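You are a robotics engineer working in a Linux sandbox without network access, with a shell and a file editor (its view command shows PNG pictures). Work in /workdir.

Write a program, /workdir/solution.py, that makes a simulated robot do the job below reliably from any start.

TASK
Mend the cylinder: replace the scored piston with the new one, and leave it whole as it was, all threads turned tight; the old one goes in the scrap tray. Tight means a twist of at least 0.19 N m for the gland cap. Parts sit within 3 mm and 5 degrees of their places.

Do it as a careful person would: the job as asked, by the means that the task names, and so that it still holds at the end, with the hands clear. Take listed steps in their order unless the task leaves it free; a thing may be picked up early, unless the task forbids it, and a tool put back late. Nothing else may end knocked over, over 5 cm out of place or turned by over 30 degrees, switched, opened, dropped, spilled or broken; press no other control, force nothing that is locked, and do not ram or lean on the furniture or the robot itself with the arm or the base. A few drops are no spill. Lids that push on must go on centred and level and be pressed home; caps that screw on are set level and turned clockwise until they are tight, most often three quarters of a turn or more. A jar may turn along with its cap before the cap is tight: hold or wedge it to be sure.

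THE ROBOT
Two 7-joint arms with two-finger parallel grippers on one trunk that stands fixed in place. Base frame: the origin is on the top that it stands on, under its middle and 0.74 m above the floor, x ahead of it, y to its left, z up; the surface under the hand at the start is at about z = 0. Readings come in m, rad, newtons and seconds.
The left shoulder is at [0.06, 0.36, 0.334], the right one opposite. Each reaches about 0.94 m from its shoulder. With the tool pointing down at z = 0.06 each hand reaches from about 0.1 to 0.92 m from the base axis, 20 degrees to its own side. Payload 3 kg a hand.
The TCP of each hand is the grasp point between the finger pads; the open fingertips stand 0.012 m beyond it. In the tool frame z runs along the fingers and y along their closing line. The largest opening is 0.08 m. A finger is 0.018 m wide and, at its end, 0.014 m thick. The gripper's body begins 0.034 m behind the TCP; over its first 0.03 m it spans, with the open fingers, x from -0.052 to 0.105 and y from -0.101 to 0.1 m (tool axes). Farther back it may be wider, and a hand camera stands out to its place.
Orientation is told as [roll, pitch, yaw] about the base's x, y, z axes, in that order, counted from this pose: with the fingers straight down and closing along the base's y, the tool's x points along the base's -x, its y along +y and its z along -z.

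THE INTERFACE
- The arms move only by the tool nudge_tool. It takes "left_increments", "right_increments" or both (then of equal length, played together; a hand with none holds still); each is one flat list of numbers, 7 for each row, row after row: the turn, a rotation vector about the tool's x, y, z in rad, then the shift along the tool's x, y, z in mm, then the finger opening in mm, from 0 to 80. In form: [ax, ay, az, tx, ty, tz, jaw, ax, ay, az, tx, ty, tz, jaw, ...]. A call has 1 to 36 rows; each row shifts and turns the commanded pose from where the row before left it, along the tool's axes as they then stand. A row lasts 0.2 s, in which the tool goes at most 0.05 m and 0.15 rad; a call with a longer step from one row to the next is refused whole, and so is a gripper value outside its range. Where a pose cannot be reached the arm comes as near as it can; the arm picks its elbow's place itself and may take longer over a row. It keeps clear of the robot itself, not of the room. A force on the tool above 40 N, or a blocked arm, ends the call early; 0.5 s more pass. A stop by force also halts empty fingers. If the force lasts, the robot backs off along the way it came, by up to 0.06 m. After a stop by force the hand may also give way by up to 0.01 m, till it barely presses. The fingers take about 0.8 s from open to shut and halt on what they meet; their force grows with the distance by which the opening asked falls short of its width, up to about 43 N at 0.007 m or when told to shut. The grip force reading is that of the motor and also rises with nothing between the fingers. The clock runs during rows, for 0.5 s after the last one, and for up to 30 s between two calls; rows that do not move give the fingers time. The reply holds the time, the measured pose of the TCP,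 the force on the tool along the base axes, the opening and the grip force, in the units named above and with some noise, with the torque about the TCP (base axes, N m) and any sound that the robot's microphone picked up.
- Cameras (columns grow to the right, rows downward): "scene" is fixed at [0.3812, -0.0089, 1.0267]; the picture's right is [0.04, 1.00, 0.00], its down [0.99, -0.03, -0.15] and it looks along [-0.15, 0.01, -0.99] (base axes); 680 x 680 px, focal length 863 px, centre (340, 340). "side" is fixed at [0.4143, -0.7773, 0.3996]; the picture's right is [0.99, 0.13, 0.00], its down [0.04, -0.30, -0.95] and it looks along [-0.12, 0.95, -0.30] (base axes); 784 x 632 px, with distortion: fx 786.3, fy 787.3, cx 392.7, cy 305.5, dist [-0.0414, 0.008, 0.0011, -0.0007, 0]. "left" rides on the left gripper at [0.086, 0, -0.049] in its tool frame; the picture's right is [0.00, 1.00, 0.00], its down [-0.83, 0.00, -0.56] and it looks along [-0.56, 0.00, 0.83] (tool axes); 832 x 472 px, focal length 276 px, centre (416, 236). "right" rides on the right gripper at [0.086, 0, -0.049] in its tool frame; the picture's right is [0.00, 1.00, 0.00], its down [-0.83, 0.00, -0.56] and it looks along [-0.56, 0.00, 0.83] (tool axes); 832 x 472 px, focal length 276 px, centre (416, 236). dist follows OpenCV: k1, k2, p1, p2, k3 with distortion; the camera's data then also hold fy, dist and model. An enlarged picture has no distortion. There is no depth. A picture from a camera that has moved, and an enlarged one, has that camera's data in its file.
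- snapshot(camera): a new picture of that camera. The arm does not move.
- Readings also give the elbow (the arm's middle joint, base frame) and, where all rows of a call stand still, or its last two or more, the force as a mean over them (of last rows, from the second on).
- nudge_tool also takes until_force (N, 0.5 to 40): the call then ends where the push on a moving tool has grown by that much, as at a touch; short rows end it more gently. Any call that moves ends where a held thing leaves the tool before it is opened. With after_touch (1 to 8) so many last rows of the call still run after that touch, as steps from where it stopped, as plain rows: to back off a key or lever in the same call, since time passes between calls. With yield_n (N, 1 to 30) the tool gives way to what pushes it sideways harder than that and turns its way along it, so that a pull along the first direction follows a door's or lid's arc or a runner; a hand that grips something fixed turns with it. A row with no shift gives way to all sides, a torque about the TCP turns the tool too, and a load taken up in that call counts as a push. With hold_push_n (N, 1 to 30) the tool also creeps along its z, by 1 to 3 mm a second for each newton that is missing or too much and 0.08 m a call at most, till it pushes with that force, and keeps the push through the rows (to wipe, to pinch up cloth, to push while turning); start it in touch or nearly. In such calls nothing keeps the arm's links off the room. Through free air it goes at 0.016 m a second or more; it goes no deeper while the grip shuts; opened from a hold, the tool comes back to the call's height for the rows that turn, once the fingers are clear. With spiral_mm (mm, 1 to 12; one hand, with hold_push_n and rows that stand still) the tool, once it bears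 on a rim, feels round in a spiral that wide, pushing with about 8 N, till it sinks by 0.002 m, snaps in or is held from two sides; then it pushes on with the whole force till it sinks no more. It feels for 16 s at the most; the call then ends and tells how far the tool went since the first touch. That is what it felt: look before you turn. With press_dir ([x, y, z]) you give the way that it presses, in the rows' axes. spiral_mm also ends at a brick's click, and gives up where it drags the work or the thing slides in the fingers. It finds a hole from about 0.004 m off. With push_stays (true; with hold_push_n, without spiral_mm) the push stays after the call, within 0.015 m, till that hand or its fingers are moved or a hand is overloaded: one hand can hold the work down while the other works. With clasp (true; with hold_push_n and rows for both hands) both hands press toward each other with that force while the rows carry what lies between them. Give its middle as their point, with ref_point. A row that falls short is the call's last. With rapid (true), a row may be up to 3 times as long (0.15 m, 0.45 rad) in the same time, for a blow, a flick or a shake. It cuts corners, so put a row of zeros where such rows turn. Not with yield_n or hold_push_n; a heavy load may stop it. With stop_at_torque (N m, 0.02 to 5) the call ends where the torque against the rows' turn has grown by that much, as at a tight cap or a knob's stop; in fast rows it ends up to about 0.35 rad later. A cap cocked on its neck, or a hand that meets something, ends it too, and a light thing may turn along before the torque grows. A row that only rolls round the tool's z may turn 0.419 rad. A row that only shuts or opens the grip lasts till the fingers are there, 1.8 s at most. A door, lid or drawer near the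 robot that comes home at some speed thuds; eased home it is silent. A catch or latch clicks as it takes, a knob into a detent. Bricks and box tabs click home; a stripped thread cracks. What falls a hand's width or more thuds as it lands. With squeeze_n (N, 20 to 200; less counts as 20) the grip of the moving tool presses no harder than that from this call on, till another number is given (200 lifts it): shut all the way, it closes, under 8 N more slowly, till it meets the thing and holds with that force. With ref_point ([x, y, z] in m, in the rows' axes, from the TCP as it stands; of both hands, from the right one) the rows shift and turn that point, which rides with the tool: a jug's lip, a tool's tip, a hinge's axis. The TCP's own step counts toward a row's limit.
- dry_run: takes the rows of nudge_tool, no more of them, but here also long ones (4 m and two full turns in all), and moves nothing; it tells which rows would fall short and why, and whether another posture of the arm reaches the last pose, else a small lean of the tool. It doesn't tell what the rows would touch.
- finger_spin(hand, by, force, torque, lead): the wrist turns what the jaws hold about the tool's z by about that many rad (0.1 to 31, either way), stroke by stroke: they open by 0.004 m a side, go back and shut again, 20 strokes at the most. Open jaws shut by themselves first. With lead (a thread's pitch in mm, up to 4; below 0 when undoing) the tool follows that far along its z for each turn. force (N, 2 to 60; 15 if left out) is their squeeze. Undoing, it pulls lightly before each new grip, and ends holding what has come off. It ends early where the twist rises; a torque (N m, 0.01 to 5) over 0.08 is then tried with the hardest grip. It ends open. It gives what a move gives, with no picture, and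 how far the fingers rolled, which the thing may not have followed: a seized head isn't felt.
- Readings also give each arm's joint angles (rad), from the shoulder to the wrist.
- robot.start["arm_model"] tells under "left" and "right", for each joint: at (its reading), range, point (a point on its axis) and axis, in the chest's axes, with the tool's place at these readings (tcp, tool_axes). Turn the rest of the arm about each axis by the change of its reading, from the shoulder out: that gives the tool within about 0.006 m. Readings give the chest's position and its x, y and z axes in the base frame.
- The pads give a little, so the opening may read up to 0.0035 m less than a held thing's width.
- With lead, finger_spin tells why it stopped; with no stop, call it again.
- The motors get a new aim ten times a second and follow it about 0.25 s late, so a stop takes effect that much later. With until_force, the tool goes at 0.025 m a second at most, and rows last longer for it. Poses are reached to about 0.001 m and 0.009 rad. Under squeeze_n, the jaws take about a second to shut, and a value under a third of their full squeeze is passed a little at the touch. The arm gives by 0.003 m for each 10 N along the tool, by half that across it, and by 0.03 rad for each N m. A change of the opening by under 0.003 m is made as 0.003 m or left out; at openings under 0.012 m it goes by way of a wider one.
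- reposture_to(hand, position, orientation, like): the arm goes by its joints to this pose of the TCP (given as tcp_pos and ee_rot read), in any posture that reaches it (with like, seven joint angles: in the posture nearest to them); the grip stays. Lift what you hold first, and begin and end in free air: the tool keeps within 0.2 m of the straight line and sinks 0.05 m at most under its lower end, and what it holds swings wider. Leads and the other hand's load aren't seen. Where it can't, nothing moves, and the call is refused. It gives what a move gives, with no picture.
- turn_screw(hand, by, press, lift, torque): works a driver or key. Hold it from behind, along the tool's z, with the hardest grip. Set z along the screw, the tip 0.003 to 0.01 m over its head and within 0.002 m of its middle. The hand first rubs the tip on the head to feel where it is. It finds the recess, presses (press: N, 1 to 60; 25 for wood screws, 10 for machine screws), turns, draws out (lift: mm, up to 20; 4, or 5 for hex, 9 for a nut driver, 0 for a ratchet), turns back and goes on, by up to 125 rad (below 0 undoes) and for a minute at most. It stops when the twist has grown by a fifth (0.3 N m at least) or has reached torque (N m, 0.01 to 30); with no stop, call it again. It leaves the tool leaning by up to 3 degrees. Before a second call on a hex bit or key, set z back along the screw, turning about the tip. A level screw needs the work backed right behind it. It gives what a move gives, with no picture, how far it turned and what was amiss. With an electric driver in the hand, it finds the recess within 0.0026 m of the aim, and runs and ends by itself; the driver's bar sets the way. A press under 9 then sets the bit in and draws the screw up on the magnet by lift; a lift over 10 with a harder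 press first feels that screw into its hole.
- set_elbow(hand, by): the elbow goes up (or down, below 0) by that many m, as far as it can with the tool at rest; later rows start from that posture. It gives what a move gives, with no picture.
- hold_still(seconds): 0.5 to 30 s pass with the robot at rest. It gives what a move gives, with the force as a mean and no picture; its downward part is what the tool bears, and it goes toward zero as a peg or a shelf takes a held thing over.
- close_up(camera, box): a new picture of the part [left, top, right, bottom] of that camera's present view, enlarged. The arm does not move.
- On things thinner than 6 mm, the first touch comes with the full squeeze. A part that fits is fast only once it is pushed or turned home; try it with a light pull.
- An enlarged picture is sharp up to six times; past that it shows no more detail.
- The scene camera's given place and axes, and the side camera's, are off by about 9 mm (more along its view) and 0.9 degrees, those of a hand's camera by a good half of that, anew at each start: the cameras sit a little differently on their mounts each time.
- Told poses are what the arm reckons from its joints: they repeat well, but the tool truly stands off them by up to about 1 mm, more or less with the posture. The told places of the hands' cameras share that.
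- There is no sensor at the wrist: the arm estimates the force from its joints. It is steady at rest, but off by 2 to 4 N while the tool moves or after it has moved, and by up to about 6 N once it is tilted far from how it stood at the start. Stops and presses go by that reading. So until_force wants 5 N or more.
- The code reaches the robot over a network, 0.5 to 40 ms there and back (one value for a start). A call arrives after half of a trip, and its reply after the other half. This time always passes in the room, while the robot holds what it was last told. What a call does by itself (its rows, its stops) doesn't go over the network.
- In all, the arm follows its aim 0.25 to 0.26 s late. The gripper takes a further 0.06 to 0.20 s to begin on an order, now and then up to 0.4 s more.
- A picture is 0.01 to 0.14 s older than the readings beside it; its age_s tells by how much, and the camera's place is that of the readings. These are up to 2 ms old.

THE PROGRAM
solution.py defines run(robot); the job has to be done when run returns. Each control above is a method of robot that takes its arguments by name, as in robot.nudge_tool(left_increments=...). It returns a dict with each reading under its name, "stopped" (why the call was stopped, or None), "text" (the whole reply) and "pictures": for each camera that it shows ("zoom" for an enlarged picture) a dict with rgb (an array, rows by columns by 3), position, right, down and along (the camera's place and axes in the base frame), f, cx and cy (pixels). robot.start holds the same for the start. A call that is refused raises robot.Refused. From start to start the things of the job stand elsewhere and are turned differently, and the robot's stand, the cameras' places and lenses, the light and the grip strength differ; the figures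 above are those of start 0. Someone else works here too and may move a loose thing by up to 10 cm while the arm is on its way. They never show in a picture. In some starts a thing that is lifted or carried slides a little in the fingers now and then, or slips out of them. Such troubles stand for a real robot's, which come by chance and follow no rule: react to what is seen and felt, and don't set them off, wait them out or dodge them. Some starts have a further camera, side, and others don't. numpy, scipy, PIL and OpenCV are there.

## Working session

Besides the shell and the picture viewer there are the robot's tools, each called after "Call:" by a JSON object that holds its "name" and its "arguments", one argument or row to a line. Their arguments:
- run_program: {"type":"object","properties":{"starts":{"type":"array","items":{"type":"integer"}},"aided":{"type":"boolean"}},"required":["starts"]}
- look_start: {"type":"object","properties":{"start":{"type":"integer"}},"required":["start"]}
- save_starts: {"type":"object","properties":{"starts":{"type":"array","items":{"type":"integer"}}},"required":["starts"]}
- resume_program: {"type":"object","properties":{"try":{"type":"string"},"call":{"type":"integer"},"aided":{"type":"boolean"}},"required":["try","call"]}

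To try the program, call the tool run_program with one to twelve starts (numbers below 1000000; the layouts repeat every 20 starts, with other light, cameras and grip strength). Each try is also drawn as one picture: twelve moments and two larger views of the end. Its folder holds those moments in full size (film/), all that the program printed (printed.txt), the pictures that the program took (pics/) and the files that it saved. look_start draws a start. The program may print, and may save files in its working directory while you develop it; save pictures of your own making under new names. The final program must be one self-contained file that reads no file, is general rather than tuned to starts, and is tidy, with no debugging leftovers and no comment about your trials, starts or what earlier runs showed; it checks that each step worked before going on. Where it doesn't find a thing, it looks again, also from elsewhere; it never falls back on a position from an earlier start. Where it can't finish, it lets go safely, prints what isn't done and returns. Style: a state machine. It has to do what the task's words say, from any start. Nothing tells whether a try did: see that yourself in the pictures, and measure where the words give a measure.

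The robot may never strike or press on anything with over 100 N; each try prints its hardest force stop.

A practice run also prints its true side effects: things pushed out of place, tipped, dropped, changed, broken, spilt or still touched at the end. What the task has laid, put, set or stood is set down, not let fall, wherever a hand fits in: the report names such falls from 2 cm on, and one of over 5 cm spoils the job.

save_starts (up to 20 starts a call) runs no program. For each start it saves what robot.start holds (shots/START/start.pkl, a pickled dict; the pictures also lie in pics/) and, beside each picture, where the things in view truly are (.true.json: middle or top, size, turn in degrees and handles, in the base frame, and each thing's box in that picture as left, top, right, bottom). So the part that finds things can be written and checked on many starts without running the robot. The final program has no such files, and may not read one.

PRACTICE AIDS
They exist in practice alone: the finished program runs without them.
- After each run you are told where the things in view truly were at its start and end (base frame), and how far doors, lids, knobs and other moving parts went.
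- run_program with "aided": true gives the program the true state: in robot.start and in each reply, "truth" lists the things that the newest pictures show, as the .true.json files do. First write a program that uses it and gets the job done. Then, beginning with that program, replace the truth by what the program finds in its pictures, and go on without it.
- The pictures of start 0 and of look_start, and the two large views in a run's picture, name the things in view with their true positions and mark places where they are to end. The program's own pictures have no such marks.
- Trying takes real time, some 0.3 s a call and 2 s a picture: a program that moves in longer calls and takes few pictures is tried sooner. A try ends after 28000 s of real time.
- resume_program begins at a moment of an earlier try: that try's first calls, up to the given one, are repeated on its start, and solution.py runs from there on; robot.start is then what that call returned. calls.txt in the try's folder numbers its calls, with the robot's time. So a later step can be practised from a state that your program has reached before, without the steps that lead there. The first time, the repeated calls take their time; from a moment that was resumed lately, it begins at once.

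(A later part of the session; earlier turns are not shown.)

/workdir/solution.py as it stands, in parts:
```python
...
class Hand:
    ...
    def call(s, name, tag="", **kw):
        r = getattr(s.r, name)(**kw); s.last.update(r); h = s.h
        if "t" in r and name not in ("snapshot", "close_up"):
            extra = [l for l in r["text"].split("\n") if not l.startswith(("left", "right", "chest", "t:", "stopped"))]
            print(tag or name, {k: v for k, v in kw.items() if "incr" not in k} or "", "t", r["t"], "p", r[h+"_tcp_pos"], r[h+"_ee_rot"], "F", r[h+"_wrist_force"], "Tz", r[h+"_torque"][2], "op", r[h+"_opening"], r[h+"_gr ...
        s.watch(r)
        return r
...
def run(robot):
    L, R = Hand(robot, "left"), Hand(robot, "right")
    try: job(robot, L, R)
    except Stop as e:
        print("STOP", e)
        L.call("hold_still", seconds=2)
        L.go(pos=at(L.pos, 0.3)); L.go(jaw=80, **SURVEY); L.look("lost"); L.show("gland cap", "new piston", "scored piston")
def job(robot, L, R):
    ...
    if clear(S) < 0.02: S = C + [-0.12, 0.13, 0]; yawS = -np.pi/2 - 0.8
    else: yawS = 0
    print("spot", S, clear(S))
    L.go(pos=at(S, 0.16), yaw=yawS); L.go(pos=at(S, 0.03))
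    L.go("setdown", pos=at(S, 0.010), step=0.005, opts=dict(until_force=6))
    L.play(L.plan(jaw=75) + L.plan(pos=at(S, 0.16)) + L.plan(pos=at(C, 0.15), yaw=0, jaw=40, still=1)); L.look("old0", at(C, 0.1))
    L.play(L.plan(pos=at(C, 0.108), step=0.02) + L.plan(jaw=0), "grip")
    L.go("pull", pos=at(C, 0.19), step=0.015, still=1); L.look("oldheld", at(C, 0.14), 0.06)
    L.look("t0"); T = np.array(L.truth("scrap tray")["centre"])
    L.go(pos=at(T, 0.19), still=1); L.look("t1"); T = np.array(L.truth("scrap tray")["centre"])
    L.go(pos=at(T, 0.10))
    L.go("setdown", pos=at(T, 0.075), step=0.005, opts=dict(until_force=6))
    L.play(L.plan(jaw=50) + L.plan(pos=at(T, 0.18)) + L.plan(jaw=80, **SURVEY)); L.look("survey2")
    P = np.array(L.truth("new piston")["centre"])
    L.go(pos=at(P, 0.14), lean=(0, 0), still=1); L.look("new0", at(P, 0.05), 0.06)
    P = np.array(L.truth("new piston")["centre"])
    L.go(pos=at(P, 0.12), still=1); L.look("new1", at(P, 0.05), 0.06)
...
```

```bash
cd /workdir; cat > dev/p1_head.py <<'EOF'
import itertools
from dataclasses import dataclass, field, replace

import cv2
import numpy as np
from scipy.optimize import least_squares
from scipy.spatial.transform import Rotation

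UP = np.array([0.0, 0.0, 1.0])


class Trouble(Exception):
    """A step did not work; the state machine looks again and decides anew."""


class Lost(Trouble):
    """The held part has left the fingers."""


def at(point, z):
    """The point straight above or below `point` at height z."""
    return np.array([point[0], point[1], z])


def unit(vector):
    return vector / np.maximum(np.linalg.norm(vector, axis=-1, keepdims=True), 1e-12)


def turn(vector):
    """The matrix of a rotation vector."""
    return Rotation.from_rotvec(vector).as_matrix()


def wrap(angle):
    return (angle + np.pi) % (2 * np.pi) - np.pi
EOF
cat > dev/p2_motion.py <<'EOF'


# ---------------------------------------------------------------- the arms

FINGERS_DOWN = np.diag([-1.0, 1.0, -1.0])
ROW_SHIFT, ROW_TURN, ROW_ROLL, CALL_ROWS = 0.04, 0.14, 0.4, 36


@dataclass
class Pose:
    """A TCP pose: a yaw that counts whole turns, then a lean of the wrist (its direction times its angle)."""
    pos: np.ndarray
    yaw: float = 0.0
    lean: np.ndarray = field(default_factory=lambda: np.zeros(2))

    @property
    def axes(self):
        return turn([-self.lean[1], self.lean[0], 0]) @ turn(self.yaw * UP) @ FINGERS_DOWN

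    @classmethod
    def from_axes(cls, pos, axes, near_yaw):
        back = -axes[:, 2]
        lean = unit(back[:2]) * np.arctan2(np.hypot(*back[:2]), back[2])
        level = turn([lean[1], -lean[0], 0]) @ axes @ FINGERS_DOWN
        yaw = near_yaw + wrap(np.arctan2(level[1, 0], level[0, 0]) - near_yaw)
        return cls(np.array(pos, float), yaw, lean)

    def height(self, z):
        return replace(self, pos=at(self.pos, z))

    def shifted(self, shift):
        return replace(self, pos=self.pos + shift)

    def toward(self, other, part):
        return Pose(self.pos + part * (other.pos - self.pos), self.yaw + part * (other.yaw - self.yaw),
                    self.lean + part * (other.lean - self.lean))

    def gap(self, other):
        """The distance and (at most) the angle to another pose."""
        return (np.linalg.norm(other.pos - self.pos),
                abs(other.yaw - self.yaw) + np.linalg.norm(other.lean - self.lean))


def rows_between(start, goal, jaw, shift=ROW_SHIFT, angle=ROW_TURN):
    """The rows of nudge_tool that lead straight from one pose to another."""
    distance, turning = start.gap(goal)
    count = max(1, int(np.ceil(max(distance / shift, turning / angle))))
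    poses = [start.toward(goal, i / count) for i in range(count + 1)]
    return [[*Rotation.from_matrix(a.axes.T @ b.axes).as_rotvec(), *(a.axes.T @ (b.pos - a.pos) * 1000), jaw * 1000]
            for a, b in zip(poses, poses[1:])]


def flat(rows):
    return [round(float(number), 6) for row in rows for number in row]


class Hand:
    """One arm. Moves are queued with to, roll, open and wait, and played by go."""

    def __init__(self, robot, side, readings):
        self.robot, self.side, self.readings = robot, side, readings
        self.queue = []
        self.aim = Pose(np.zeros(3))
        self.aim = self.pose
        self.jaw = min(0.08, self.read("opening"))
        model = robot.start["arm_model"][side]
        self.shoulder = np.array(robot.start["chest position"]) + model["point"][0]
        self.wrist_range = np.sort(np.array(model["range"][6]) * np.sign(model["axis"][6][2]))
        self.wrist_sign = np.sign(model["axis"][6][2])

    def read(self, name):
        return np.array(self.readings[f"{self.side}_{name}"])[()]

    @property
    def pose(self):
        """The measured pose."""
        axes = Rotation.from_euler("xyz", self.read("ee_rot")).as_matrix() @ FINGERS_DOWN
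        return Pose.from_axes(self.read("tcp_pos"), axes, self.aim.yaw)

    def yaw_range(self, pos=None):
        """The yaws that the last joint allows: here by its reading, elsewhere by the arm's bearing."""
        if pos is None:
            zero = self.aim.yaw - self.wrist_sign * self.read("joint angles")[6]
        else:
            zero = np.arctan2(pos[1] - self.shoulder[1], pos[0] - self.shoulder[0])
        return zero + self.wrist_range + [0.33, -0.3]

    def to(self, goal, shift=ROW_SHIFT):
        self.queue += rows_between(self.aim, goal, self.jaw, shift)
        self.aim = goal
        return self

    def roll(self, yaw, rise=0.0, angle=ROW_ROLL):
        """Turn about the tool's z alone; `rise` follows a thread."""
        goal = replace(self.aim.shifted(rise * UP), yaw=yaw)
        self.queue += rows_between(self.aim, goal, self.jaw, angle=angle)
        self.aim = goal
        return self

    def open(self, width):
        self.jaw = width
        return self.wait()

    def shut(self):
        return self.open(0.0)

    def wait(self, rows=1):
        self.queue += [[0] * 6 + [self.jaw * 1000]] * rows
        return self

    def play(self, **options):
        """Play the queue; returns why it was stopped, if it was."""
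        rows, self.queue = self.queue, []
        stopped = None
        while rows and not stopped:
            reply = self.robot.nudge_tool(**{f"{self.side}_increments": flat(rows[:CALL_ROWS])}, **options)
            self.readings.update(reply)
            rows, stopped = rows[CALL_ROWS:], reply["stopped"]
        return stopped

    def halt(self, reason):
        """Take up the measured pose after an unplanned stop, and report the stop."""
        self.aim = self.pose
        raise Trouble(f"{self.side} hand: {reason}")

    def go(self, free=True, **options):
        """Play the queue to its end. In free air the readings also correct the reckoned aim."""
        stopped = self.play(**options)
        pose = self.pose
        distance, angle = pose.gap(self.aim)
        if stopped or distance > 0.006 or angle > 0.08:
            self.halt(stopped or "the arm fell short")
        if free:
            self.aim = replace(self.aim.toward(pose, 0.15), pos=self.aim.toward(pose, 0.35).pos)

    def feel(self, goal, force=7.0):
        """Go slowly and straight toward a pose; returns whether something was touched on the way."""
        start = self.aim
        stopped = self.to(replace(start, pos=goal.pos), shift=0.005).play(until_force=force)
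        if stopped and "as much as was asked" in stopped:
            way = goal.pos - start.pos
            self.aim = start.shifted(way * ((self.pose.pos - start.pos) @ way) / (way @ way))
            return True
        if stopped or self.pose.gap(self.aim)[0] > 0.006:
            self.halt(stopped or "the arm fell short")
        return False

    def spiral(self, radius):
        """Press down and feel round for the hole."""
        down = [float(x) for x in self.aim.axes.T @ -UP]
        stopped = self.wait(9).play(hold_push_n=10, spiral_mm=radius * 1000, press_dir=down)
        self.aim = self.pose
        return stopped

    def reaches(self, *poses):
        """Whether the arm can go through these poses, clear of the robot itself."""
        rows = []
        for start, goal in zip((self.aim,) + poses, poses):
            rows += rows_between(start, goal, self.jaw, shift=0.3, angle=0.8)
        return "every row is in reach" in self.robot.dry_run(**{f"{self.side}_increments": flat(rows)})["text"]
EOF
cat > dev/p3_room.py <<'EOF'


# ---------------------------------------------------------------- room for the hand

def hand_boxes(jaw):
    """The fingers, the gripper's body, the camera and the wrist, as corner pairs in the tool frame."""
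    half = jaw / 2 + 0.02
    return np.array([[[-0.011, -half, -0.034], [0.011, half, 0.012]],
                     [[-0.052, -0.103, -0.11], [0.035, 0.103, -0.034]],
                     [[0.03, -0.035, -0.11], [0.108, 0.035, -0.034]],
                     [[-0.07, -0.07, -0.17], [0.07, 0.07, -0.11]],
                     [[-0.11, -0.11, -0.3], [0.11, 0.11, -0.17]]])


def clearance(pose, jaw, obstacles):
    """The least distance from the hand to the obstacle points and, fingers aside, to the table."""
    boxes, axes = hand_boxes(jaw), pose.axes
    local = ((obstacles - pose.pos) @ axes)[:, None, :]
    outside = np.maximum(boxes[:, 0] - local, local - boxes[:, 1])
    distance = np.linalg.norm(np.maximum(outside, 0), axis=2) + np.minimum(outside.max(axis=2), 0)
    lowest = pose.pos[2] + (boxes[1:] * axes[2]).min(axis=1).sum(axis=1).min()
    return min(distance.min(), lowest + 0.015)


def across(axis):
    """Two unit vectors at right angles to an axis and to each other."""
    first = unit(np.cross(axis, [1.0, 0, 0] if abs(axis[0]) < 0.8 else [0, 1.0, 0]))
    return first, np.cross(axis, first)


def tube_points(foot, axis, radius, low, high, spacing=0.012):
    """Points all round a cylinder."""
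    first, second = across(axis)
    angles = np.linspace(0, 2 * np.pi, max(6, int(2 * np.pi * radius / spacing)), endpoint=False)
    ring = radius * (np.outer(np.cos(angles), first) + np.outer(np.sin(angles), second))
    heights = np.linspace(low, high, 2 + int((high - low) / spacing))
    return (foot + ring[None] + heights[:, None, None] * axis).reshape(-1, 3)


def sheet_points(corner, first, second, spacing=0.015):
    """Points all over a parallelogram."""
    a, b = (np.linspace(0, 1, 2 + int(np.linalg.norm(edge) / spacing)) for edge in (first, second))
    return (corner + a[:, None, None] * first + b[None, :, None] * second).reshape(-1, 3)
EOF
cat > dev/dbg.py <<'EOF'


import pickle
np.set_printoptions(precision=4, suppress=True, linewidth=200)
class Spy:
    """development wrapper: logs calls to log.txt, keeps pictures and truth"""
    def __init__(s, robot):
        s.r, s.start, s.Refused, s.n, s.seen, s.pics = robot, robot.start, robot.Refused, 0, {}, 0
        s.last = dict(robot.start); s.f = open("log.txt", "w"); s.tag = ""
    def log(s, *a): print(*a, file=s.f, flush=True)
    def truth(s, name):
        return s.seen[name][3]
    def watch(s, r):
        p = np.array(s.last["left_tcp_pos"]); R = Rotation.from_euler("xyz", s.last["left_ee_rot"]).as_matrix() @ FINGERS_DOWN
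        for t in r.get("truth", []):
            if "centre" not in t: continue
            w = np.array(t["centre"]); rel = R.T @ (w - p); o = s.seen.get(t["name"])
            if o is not None and ((np.linalg.norm(w - o[0]) > 0.003 and np.linalg.norm(rel - o[1]) > 0.003) or abs(t["tilt"] - o[2]) > 2):
                s.log("   !!!", t["name"], "world", o[0], "->", w, "rel", o[1].round(3), "->", rel.round(3), "tilt", t["tilt"], "yaw", t["yaw"])
            s.seen[t["name"]] = (w, rel, t["tilt"], t)
    def __getattr__(s, name):
        fn = getattr(s.r, name)
        def call(**kw):
            r = fn(**kw); s.n += 1; s.last.update(r)
            h = kw.get("hand") or ("right" if "right_increments" in kw and "left_increments" not in kw else "left")
            o = {k: (np.round(v, 2).tolist() if isinstance(v, list) else v) for k, v in kw.items() if "incr" not in k}
            if name in ("snapshot", "close_up"):
                cam = list(r["pictures"].values())[0]
                pickle.dump(dict(cam=cam, pos=s.last["left_tcp_pos"], rot=s.last["left_ee_rot"], opening=s.last["left_opening"], truth=r.get("truth"), tag=s.tag), open(f"v{s.n:03d}_{s.tag}.pkl", "wb"))
                s.log(s.n, name, o)
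            elif "t" in r:
                extra = [l for l in r["text"].split("\n") if not l.startswith(("left", "right", "chest", "t:", "stopped"))]
                s.log(s.n, h[0], name.replace("nudge_tool", ""), o or "", "t", r["t"], r[h+"_tcp_pos"], r[h+"_ee_rot"], "F", r[h+"_wrist_force"], "Tz", r[h+"_torque"][2], "op", r[h+"_opening"], r[h+"_gripper_force"], "q7", r[h+"_joint angles"][6],
                      (r["stopped"] or "").replace("the force on the tool changed by as much as was asked; the commanded pose now lies on the row's line, as far along as the tool got", "TOUCH"), extra or "")
            else: s.log(s.n, name, r["text"][:150])
            s.watch(r)
            return r
        return call
EOF
cat > dev/e6.py <<'EOF'


SURVEY = Pose(np.array([0.315, -0.03, 0.345]), 0.0, np.array([0.3, 0.0]))
def look(robot, L, tag, P=None, half=0.05):
    robot.tag = tag
    if P is None: return robot.snapshot(camera="left")
    p = L.pose; R = p.axes
    d = np.asarray(P) - (p.pos + R @ [0.086, 0, -0.049]); z = d @ R @ [-0.5612, 0, 0.8277]
    u, v, r = 416 + 275.6*(d @ R[:, 1])/z, 236 + 275.6*(d @ R @ [-0.8277, 0, -0.5612])/z, 275.6*half/z
    return robot.close_up(camera="left", box=[max(0, int(u-r)), max(0, int(v-r)), min(832, int(u+r)), min(472, int(v+r))])
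def run(robot):
    robot = Spy(robot); robot.watch(robot.start); rd = dict(robot.start)
    L, R = Hand(robot, "left", rd), Hand(robot, "right", rd)
    try: job(robot, L, R)
    except Trouble as e:
        print("TROUBLE", e); robot.log("TROUBLE", e)
        robot.hold_still(seconds=1.5)
        L.to(L.aim.height(0.3)).open(0.08).to(SURVEY).wait().go(); look(robot, L, "lost")
        for n in ("gland cap", "new piston", "scored piston"):
            t = robot.truth(n); print(n, t["centre"], t["tilt"], t["yaw"])
def job(robot, L, R):
    tr = lambda n: at(robot.truth(n)["centre"], 0)
    def obstacles(skip=""):
        C = at(robot.C, 0); o = [tube_points(C, UP, 0.04, 0, 0.095), tube_points(C, UP, 0.007, 0.09, 0.12), tube_points(C, UP, 0.065, 0, 0.035), tube_points(C, UP, 0.09, 0, 0.015)]
        for n in ("new piston", "scored piston"):
            if n != skip: o += [tube_points(tr(n), UP, 0.018, 0, 0.024), tube_points(tr(n), UP, 0.007, 0, 0.098)]
        for n, (a, b, z0, z1, d) in {"scrap tray": (0.08, 0.06, 0.035, 0.035, 0.12), "leaflet": (0.21, 0.0965, 0, 0.265, 0.134)}.items():
            y = np.radians(robot.truth(n)["yaw"]); u = np.array([np.cos(y), np.sin(y), 0]); v = np.cross(UP, u)
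            o.append(sheet_points(tr(n) - a*u - b*v + z0*UP, 2*a*u, d*v + (z1-z0)*UP))
        return np.vstack(o)
    def choose(cands, jaw, obs, hover):
        cs = sorted(((c + 60*max(0, 0.025 - clearance(p, jaw, obs)), i, p) for i, (c, p) in enumerate(cands)))
        for c, _, p in cs[:25]:
            if L.reaches(p.height(hover), p): robot.log("chosen", c, p, clearance(p, jaw, obs)); return p
        raise Trouble("no pose")
    def yaws(P): lo, hi = L.yaw_range(P); return np.arange(np.ceil(lo/0.3927), hi/0.3927)*0.3927
    R.to(R.aim.height(max(R.aim.pos[2], 0.34))).to(Pose(np.array([0.45, -0.6, 0.4]), -0.5)).go()
    L.to(L.aim.height(max(L.aim.pos[2], 0.34))).to(SURVEY).wait().go(); look(robot, L, "survey")
    C = robot.C = tr("gland cap"); look(robot, L, "c", at(C, 0.1))
    L.to(Pose(at(C, 0.21))).wait().go(); look(robot, L, "c", at(C, 0.1))
    lo, hi = L.yaw_range()
    for y, z in ((-np.pi, 0.21), (lo + np.pi, 0.145), (lo, 0.145)):
        L.to(Pose(at(C, z), L.aim.yaw)).roll(y).wait().go(); look(robot, L, "c", at(C, 0.1))
    L.jaw = 0.068; L.to(Pose(at(C, 0.090), lo), 0.025).go(); L.shut().go(free=False)
    lead = 0.0015/(2*np.pi)
    for k in range(5):
        L.roll(hi, (hi - lo)*lead).go(free=False)
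        if k >= 3 and not L.feel(L.aim.shifted(0.008*UP), 10): break
        L.open(0.064).to(Pose(at(C, 0.090 + 0.001*(k+1)), hi)).roll(lo).shut().go(free=False)
    L.to(L.aim.height(0.148), 0.015).wait().go(); look(robot, L, "capheld", L.aim.pos, 0.04)
    obs = obstacles(); cands = []
    for r in (0.15, 0.18, 0.22):
        for a in np.arange(0, 6.28, 0.35):
            S = C + r*np.array([np.cos(a), np.sin(a), 0])
            if S[0] < 0.17 or np.hypot(*(S - L.shoulder)[:2]) < 0.3 or np.hypot(*(S - R.shoulder)[:2]) < 0.26 or np.linalg.norm((obs - S)[:, :2], axis=1).min() < 0.05: continue
            cands += [(10*r + 0.1*abs(y - L.aim.yaw), Pose(at(S, 0.015), y)) for y in yaws(S)]
    spot = choose(cands, 0.08, obs, 0.15)
    L.to(spot.height(0.148)).go(); L.to(spot.height(0.035)).go(); L.feel(spot.height(0.012), 6)
    L.open(0.075).to(spot.height(0.15)).open(0.04).to(Pose(at(C, 0.15))).wait().go(); look(robot, L, "old", at(C, 0.1))
    L.to(Pose(at(C, 0.104)), 0.02).shut().go(free=False)
    L.to(L.aim.height(0.185), 0.015).wait().go(); look(robot, L, "oldheld", at(C, 0.14), 0.06); look(robot, L, "t0")
    T = tr("scrap tray"); L.to(Pose(at(T, 0.185))).wait().go(); look(robot, L, "t1"); T = tr("scrap tray")
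    L.to(Pose(at(T, 0.105))).go(); L.feel(L.aim.height(0.075), 6)
    L.open(0.05).to(L.aim.height(0.18)).open(0.08).to(SURVEY).wait().go(); look(robot, L, "survey2")
    for k in range(3):
        P = tr("new piston"); obs = obstacles("new piston")
        cands = [(abs(t)*4 + 0.1*abs(y), Pose(at(P, 0.077), y, t*np.array([np.cos(y), np.sin(y)]))) for y in yaws(P) for t in (0, 0.25, -0.25, 0.45, -0.45)]
        g = choose(cands, 0.04, obs, 0.2)
        L.to(g.height(0.2)).to(g.height(0.125)).wait().go(); look(robot, L, "new", at(P, 0.05), 0.065)
        if np.linalg.norm(tr("new piston") - P) < 0.003: break
        look(robot, L, "moved")
    L.jaw = 0.04; L.to(g, 0.02).shut().go(free=False)
    L.to(g.height(0.187), 0.025).wait().go(); look(robot, L, "newheld", at(P, 0.14), 0.06)
    L.to(replace(g, pos=at(C, 0.187))).wait().go(); look(robot, L, "newover", at(C, 0.14), 0.06)
    L.feel(L.aim.height(0.098), 8)
    if L.aim.pos[2] > 0.125: L.spiral(0.004)
    L.open(0.05).to(L.aim.height(0.15)).to(Pose(at(C, 0.15), g.yaw)).wait().go(); look(robot, L, "newin", at(C, 0.1))
    for k in range(3):
        S = tr("gland cap"); g = choose([(0.1*abs(y - L.aim.yaw), Pose(at(S, 0.015), y)) for y in yaws(S)], 0.08, obstacles(), 0.15)
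        L.open(0.08).to(g.height(0.15)).to(g.height(0.07)).wait().go(); look(robot, L, "cap", at(S, 0.02))
        if np.linalg.norm(tr("gland cap") - S) < 0.003: break
        L.to(g.height(0.15))
    L.to(g, 0.02).shut().go(free=False)
    L.to(g.height(0.148), 0.03).go(); L.to(Pose(at(C, 0.148), g.yaw)).roll(hi).wait().go(); look(robot, L, "capheld", L.aim.pos, 0.04)
    L.feel(L.aim.height(0.088), 8)
    if L.aim.pos[2] > 0.096: L.spiral(0.004)
    L.open(0.064).to(L.aim.height(0.145)).wait().go(); look(robot, L, "capon", at(C, 0.1))
EOF
cat dev/p1_head.py dev/p2_motion.py dev/p3_room.py dev/dbg.py dev/e6.py > solution.py
cat > dev/mock.py <<'EOF'
"""kinematic stand-in to catch programming errors before a real run"""
import pickle, json, sys, os, numpy as np, importlib.util, tempfile
from scipy.spatial.transform import Rotation as Rot
R0 = np.diag([-1.0, 1, -1])
class Refused(Exception): pass
class Mock:
    Refused = Refused
    def __init__(s, n):
        s.start = pickle.load(open(f"/workdir/shots/{n}/start.pkl", "rb"))
        s.start["truth"] = json.load(open(f"/workdir/shots/{n}/pics/000_scene.true.json"))["things"]
        for t in json.load(open(f"/workdir/shots/{n}/pics/000_left.true.json"))["things"]: s.start["truth"].append(t)
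        s.st = {k: v for k, v in s.start.items() if k not in ("pictures", "arm_model")}
        s.R = {h: Rot.from_euler("xyz", s.st[h+"_ee_rot"]).as_matrix() @ R0 for h in ("left", "right")}; s.yaw = dict(left=0, right=0)
    def nudge_tool(s, **kw):
        for h in ("left", "right"):
            if h+"_increments" not in kw: continue
            rows = np.array(kw[h+"_increments"]).reshape(-1, 7); assert 1 <= len(rows) <= 36
            p = np.array(s.st[h+"_tcp_pos"])
            for r in rows:
                roll = np.abs(r[:2]).max() < 1e-5 and np.linalg.norm(r[3:6]) < 1
                assert np.linalg.norm(r[3:6]) <= 50 and np.linalg.norm(r[:3]) <= (0.419 if roll else 0.15) and 0 <= r[6] <= 80, r
                p = p + s.R[h] @ r[3:6]/1000; s.R[h] = s.R[h] @ Rot.from_rotvec(r[:3]).as_matrix(); s.yaw[h] -= r[2]
            s.st[h+"_tcp_pos"] = list(p); s.st[h+"_ee_rot"] = list(Rot.from_matrix(s.R[h] @ R0).as_euler("xyz")); s.st[h+"_opening"] = rows[-1][6]/1000
            s.st[h+"_joint angles"] = [0]*6 + [(s.yaw[h] - np.arctan2(p[1] - (0.36 if h == "left" else -0.36), p[0] - 0.06))*(1 if h == "left" else -1)]
            s.st["t"] += 0.5 + 0.2*len(rows)
        return dict(s.st, pictures={})
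    def hold_still(s, **kw): return dict(s.st, pictures={})
    def dry_run(s, **kw): return dict(stopped=None, text="every row is in reach")
    def snapshot(s, camera): return dict(stopped=None, text="", pictures={camera: s.start["pictures"][camera]}, truth=s.st["truth"])
    def close_up(s, camera, box):
        assert box[2] > box[0] and box[3] > box[1], box
        return dict(stopped=None, text="", pictures={"zoom": s.start["pictures"][camera]}, truth=s.st["truth"])
if __name__ == "__main__":
    spec = importlib.util.spec_from_file_location("sol", "/workdir/solution.py"); m = importlib.util.module_from_spec(spec); sys.modules["sol"] = m; spec.loader.exec_module(m)
    os.chdir(tempfile.mkdtemp())
    for n in sys.argv[1:]:
        r = Mock(int(n)); m.run(r); print(n, "t", round(r.st["t"])); os.system("grep chosen log.txt")
EOF
time python3 dev/mock.py 0 4 14 18
```

```text
chosen 1.5374040935372968 Pose(pos=array([ 0.1711, -0.0976,  0.015 ]), yaw=np.float64(0.3927), lean=array([0., 0.])) 0.02930323413764012
chosen 0.0 Pose(pos=array([ 0.381, -0.172,  0.077]), yaw=np.float64(0.0), lean=array([0., 0.])) 0.054807245505161285
chosen 3.773333370455774 Pose(pos=array([0.285, 0.   , 0.015]), yaw=np.float64(0.0), lean=array([0., 0.])) -0.03788888888888889
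0 t 82Traceback (most recent call last):
  File "/workdir/dev/mock.py", line 37, in <module>
    r = Mock(int(n)); m.run(r); print(n, "t", round(r.st["t"])); os.system("grep chosen log.txt")
                      ~~~~~^^^
  File "/workdir/solution.py", line 290, in run
    try: job(robot, L, R)
         ~~~^^^^^^^^^^^^^
  File "/workdir/solution.py", line 327, in job
    obs = obstacles(); cands = []
  File "/workdir/solution.py", line 304, in obstacles
    y = np.radians(robot.truth(n)["yaw"]); u = np.array([np.cos(y), np.sin(y), 0]); v = np.cross(UP, u)
                   ~~~~~~~~~~~^^^
  File "/workdir/solution.py", line 250, in truth
    return s.seen[name][3]
           ~~~~~~^^^^^^
KeyError: 'scrap tray'

real	0m0.624s
user	0m0.668s
sys	0m0.068s
```

```bash
cd /workdir && ls -la . dev runs | head -100 && cat dev/p1_head.py dev/p2_motion.py
```

```text
.:
total 48
drwxr-xr-x  7 agent agent  4096 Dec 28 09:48 .
drwxr-xr-x 22 root  root   4096 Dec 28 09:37 ..
drwxr-xr-x  2 agent agent  4096 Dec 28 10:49 dev
drwxr-xr-x  2 agent agent  4096 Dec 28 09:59 pics
drwxr-xr-x 17 agent agent  4096 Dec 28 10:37 runs
drwxr-xr-x 22 agent agent  4096 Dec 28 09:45 shots
-rw-r--r--  1 agent agent 18027 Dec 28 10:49 solution.py
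drwxr-xr-x  3 agent agent  4096 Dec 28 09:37 start0

dev:
total 92
drwxr-xr-x 2 agent agent 4096 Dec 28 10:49 .
drwxr-xr-x 7 agent agent 4096 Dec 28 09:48 ..
-rw-r--r-- 1 agent agent 2569 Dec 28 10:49 dbg.py
-rw-r--r-- 1 agent agent  903 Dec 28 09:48 e1.py
-rw-r--r-- 1 agent agent  450 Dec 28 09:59 e2.py
-rw-r--r-- 1 agent agent 1673 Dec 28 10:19 e3.py
-rw-r--r-- 1 agent agent 3600 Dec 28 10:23 e4.py
-rw-r--r-- 1 agent agent 5629 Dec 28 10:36 e5.py
-rw-r--r-- 1 agent agent 6019 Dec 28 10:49 e6.py
-rw-r--r-- 1 agent agent 2976 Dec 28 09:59 lib0.py
-rw-r--r-- 1 agent agent 4316 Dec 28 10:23 lib1.py
-rw-r--r-- 1 agent agent 5694 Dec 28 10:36 lib2.py
-rw-r--r-- 1 agent agent 2665 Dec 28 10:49 mock.py
-rw-r--r-- 1 agent agent  648 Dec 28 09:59 mont.py
-rw-r--r-- 1 agent agent  811 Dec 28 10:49 p1_head.py
-rw-r--r-- 1 agent agent 6530 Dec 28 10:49 p2_motion.py
-rw-r--r-- 1 agent agent 2098 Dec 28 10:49 p3_room.py
-rw-r--r-- 1 agent agent  750 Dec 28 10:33 vm.py

runs:
total 68
drwxr-xr-x 17 agent agent 4096 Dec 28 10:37 .
drwxr-xr-x  7 agent agent 4096 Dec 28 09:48 ..
drwxr-xr-x  4 agent agent 4096 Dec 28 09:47 002_start0
drwxr-xr-x  4 agent agent 4096 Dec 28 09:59 003_start0
drwxr-xr-x  4 agent agent 4096 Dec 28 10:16 004_start0
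drwxr-xr-x  4 agent agent 4096 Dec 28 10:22 005_start24
drwxr-xr-x  4 agent agent 4096 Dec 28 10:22 005_start4
drwxr-xr-x  4 agent agent 4096 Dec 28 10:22 005_start44
drwxr-xr-x  4 agent agent 4096 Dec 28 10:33 006_start0
drwxr-xr-x  4 agent agent 4096 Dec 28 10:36 007_start1
drwxr-xr-x  4 agent agent 4096 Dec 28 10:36 007_start3
drwxr-xr-x  4 agent agent 4096 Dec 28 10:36 007_start5
drwxr-xr-x  4 agent agent 4096 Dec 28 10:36 007_start6
drwxr-xr-x  4 agent agent 4096 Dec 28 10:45 008_start1
drwxr-xr-x  4 agent agent 4096 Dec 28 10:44 008_start3
drwxr-xr-x  4 agent agent 4096 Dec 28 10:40 008_start5
drwxr-xr-x  4 agent agent 4096 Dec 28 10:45 008_start6
import itertools
from dataclasses import dataclass, field, replace

import cv2
import numpy as np
from scipy.optimize import least_squares
from scipy.spatial.transform import Rotation

UP = np.array([0.0, 0.0, 1.0])


class Trouble(Exception):
    """A step did not work; the state machine looks again and decides anew."""


class Lost(Trouble):
    """The held part has left the fingers."""


def at(point, z):
    """The point straight above or below `point` at height z."""
    return np.array([point[0], point[1], z])


def unit(vector):
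    return vector / np.maximum(np.linalg.norm(vector, axis=-1, keepdims=True), 1e-12)


def turn(vector):
    """The matrix of a rotation vector."""
    return Rotation.from_rotvec(vector).as_matrix()


def wrap(angle):
    return (angle + np.pi) % (2 * np.pi) - np.pi


# ---------------------------------------------------------------- the arms

FINGERS_DOWN = np.diag([-1.0, 1.0, -1.0])
ROW_SHIFT, ROW_TURN, ROW_ROLL, CALL_ROWS = 0.04, 0.14, 0.4, 36


@dataclass
class Pose:
    """A TCP pose: a yaw that counts whole turns, then a lean of the wrist (its direction times its angle)."""
    pos: np.ndarray
    yaw: float = 0.0
    lean: np.ndarray = field(default_factory=lambda: np.zeros(2))

    @property
    def axes(self):
        return turn([-self.lean[1], self.lean[0], 0]) @ turn(self.yaw * UP) @ FINGERS_DOWN

    @classmethod
    def from_axes(cls, pos, axes, near_yaw):
        back = -axes[:, 2]
        lean = unit(back[:2]) * np.arctan2(np.hypot(*back[:2]), back[2])
        level = turn([lean[1], -lean[0], 0]) @ axes @ FINGERS_DOWN
        yaw = near_yaw + wrap(np.arctan2(level[1, 0], level[0, 0]) - near_yaw)
        return cls(np.array(pos, float), yaw, lean)

    def height(self, z):
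        return replace(self, pos=at(self.pos, z))

    def shifted(self, shift):
        return replace(self, pos=self.pos + shift)

    def toward(self, other, part):
        return Pose(self.pos + part * (other.pos - self.pos), self.yaw + part * (other.yaw - self.yaw),
                    self.lean + part * (other.lean - self.lean))

    def gap(self, other):
        """The distance and (at most) the angle to another pose."""
        return (np.linalg.norm(other.pos - self.pos),
                abs(other.yaw - self.yaw) + np.linalg.norm(other.lean - self.lean))


def rows_between(start, goal, jaw, shift=ROW_SHIFT, angle=ROW_TURN):
    """The rows of nudge_tool that lead straight from one pose to another."""
    distance, turning = start.gap(goal)
    count = max(1, int(np.ceil(max(distance / shift, turning / angle))))
    poses = [start.toward(goal, i / count) for i in range(count + 1)]
    return [[*Rotation.from_matrix(a.axes.T @ b.axes).as_rotvec(), *(a.axes.T @ (b.pos - a.pos) * 1000), jaw * 1000]
            for a, b in zip(poses, poses[1:])]


def flat(rows):
    return [round(float(number), 6) for row in rows for number in row]


class Hand:
    """One arm. Moves are queued with to, roll, open and wait, and played by go."""

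    def __init__(self, robot, side, readings):
        self.robot, self.side, self.readings = robot, side, readings
        self.queue = []
        self.aim = Pose(np.zeros(3))
        self.aim = self.pose
        self.jaw = min(0.08, self.read("opening"))
        model = robot.start["arm_model"][side]
        self.shoulder = np.array(robot.start["chest position"]) + model["point"][0]
        self.wrist_range = np.sort(np.array(model["range"][6]) * np.sign(model["axis"][6][2]))
        self.wrist_sign = np.sign(model["axis"][6][2])

    def read(self, name):
        return np.array(self.readings[f"{self.side}_{name}"])[()]

    @property
    def pose(self):
        """The measured pose."""
        axes = Rotation.from_euler("xyz", self.read("ee_rot")).as_matrix() @ FINGERS_DOWN
        return Pose.from_axes(self.read("tcp_pos"), axes, self.aim.yaw)

    def yaw_range(self, pos=None):
        """The yaws that the last joint allows: here by its reading, elsewhere by the arm's bearing."""
        if pos is None:
            zero = self.aim.yaw - self.wrist_sign * self.read("joint angles")[6]
        else:
            zero = np.arctan2(pos[1] - self.shoulder[1], pos[0] - self.shoulder[0])
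        return zero + self.wrist_range + [0.33, -0.3]

    def to(self, goal, shift=ROW_SHIFT):
        self.queue += rows_between(self.aim, goal, self.jaw, shift)
        self.aim = goal
        return self

    def roll(self, yaw, rise=0.0, angle=ROW_ROLL):
        """Turn about the tool's z alone; `rise` follows a thread."""
        goal = replace(self.aim.shifted(rise * UP), yaw=yaw)
        self.queue += rows_between(self.aim, goal, self.jaw, angle=angle)
        self.aim = goal
        return self

    def open(self, width):
        self.jaw = width
        return self.wait()

    def shut(self):
        return self.open(0.0)

    def wait(self, rows=1):
        self.queue += [[0] * 6 + [self.jaw * 1000]] * rows
        return self

    def play(self, **options):
        """Play the queue; returns why it was stopped, if it was."""
        rows, self.queue = self.queue, []
        stopped = None
        while rows and not stopped:
            reply = self.robot.nudge_tool(**{f"{self.side}_increments": flat(rows[:CALL_ROWS])}, **options)
            self.readings.update(reply)
            rows, stopped = rows[CALL_ROWS:], reply["stopped"]
        return stopped

    def halt(self, reason):
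        """Take up the measured pose after an unplanned stop, and report the stop."""
        self.aim = self.pose
        raise Trouble(f"{self.side} hand: {reason}")

    def go(self, free=True, **options):
        """Play the queue to its end. In free air the readings also correct the reckoned aim."""
        stopped = self.play(**options)
        pose = self.pose
        distance, angle = pose.gap(self.aim)
        if stopped or distance > 0.006 or angle > 0.08:
            self.halt(stopped or "the arm fell short")
        if free:
            self.aim = replace(self.aim.toward(pose, 0.15), pos=self.aim.toward(pose, 0.35).pos)

    def feel(self, goal, force=7.0):
        """Go slowly and straight toward a pose; returns whether something was touched on the way."""
        start = self.aim
        stopped = self.to(replace(start, pos=goal.pos), shift=0.005).play(until_force=force)
        if stopped and "as much as was asked" in stopped:
            way = goal.pos - start.pos
            self.aim = start.shifted(way * ((self.pose.pos - start.pos) @ way) / (way @ way))
            return True
        if stopped or self.pose.gap(self.aim)[0] > 0.006:
            self.halt(stopped or "the arm fell short")
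        return False

    def spiral(self, radius):
        """Press down and feel round for the hole."""
        down = [float(x) for x in self.aim.axes.T @ -UP]
        stopped = self.wait(9).play(hold_push_n=10, spiral_mm=radius * 1000, press_dir=down)
        self.aim = self.pose
        return stopped

    def reaches(self, *poses):
        """Whether the arm can go through these poses, clear of the robot itself."""
        rows = []
        for start, goal in zip((self.aim,) + poses, poses):
            rows += rows_between(start, goal, self.jaw, shift=0.3, angle=0.8)
        return "every row is in reach" in self.robot.dry_run(**{f"{self.side}_increments": flat(rows)})["text"]
```

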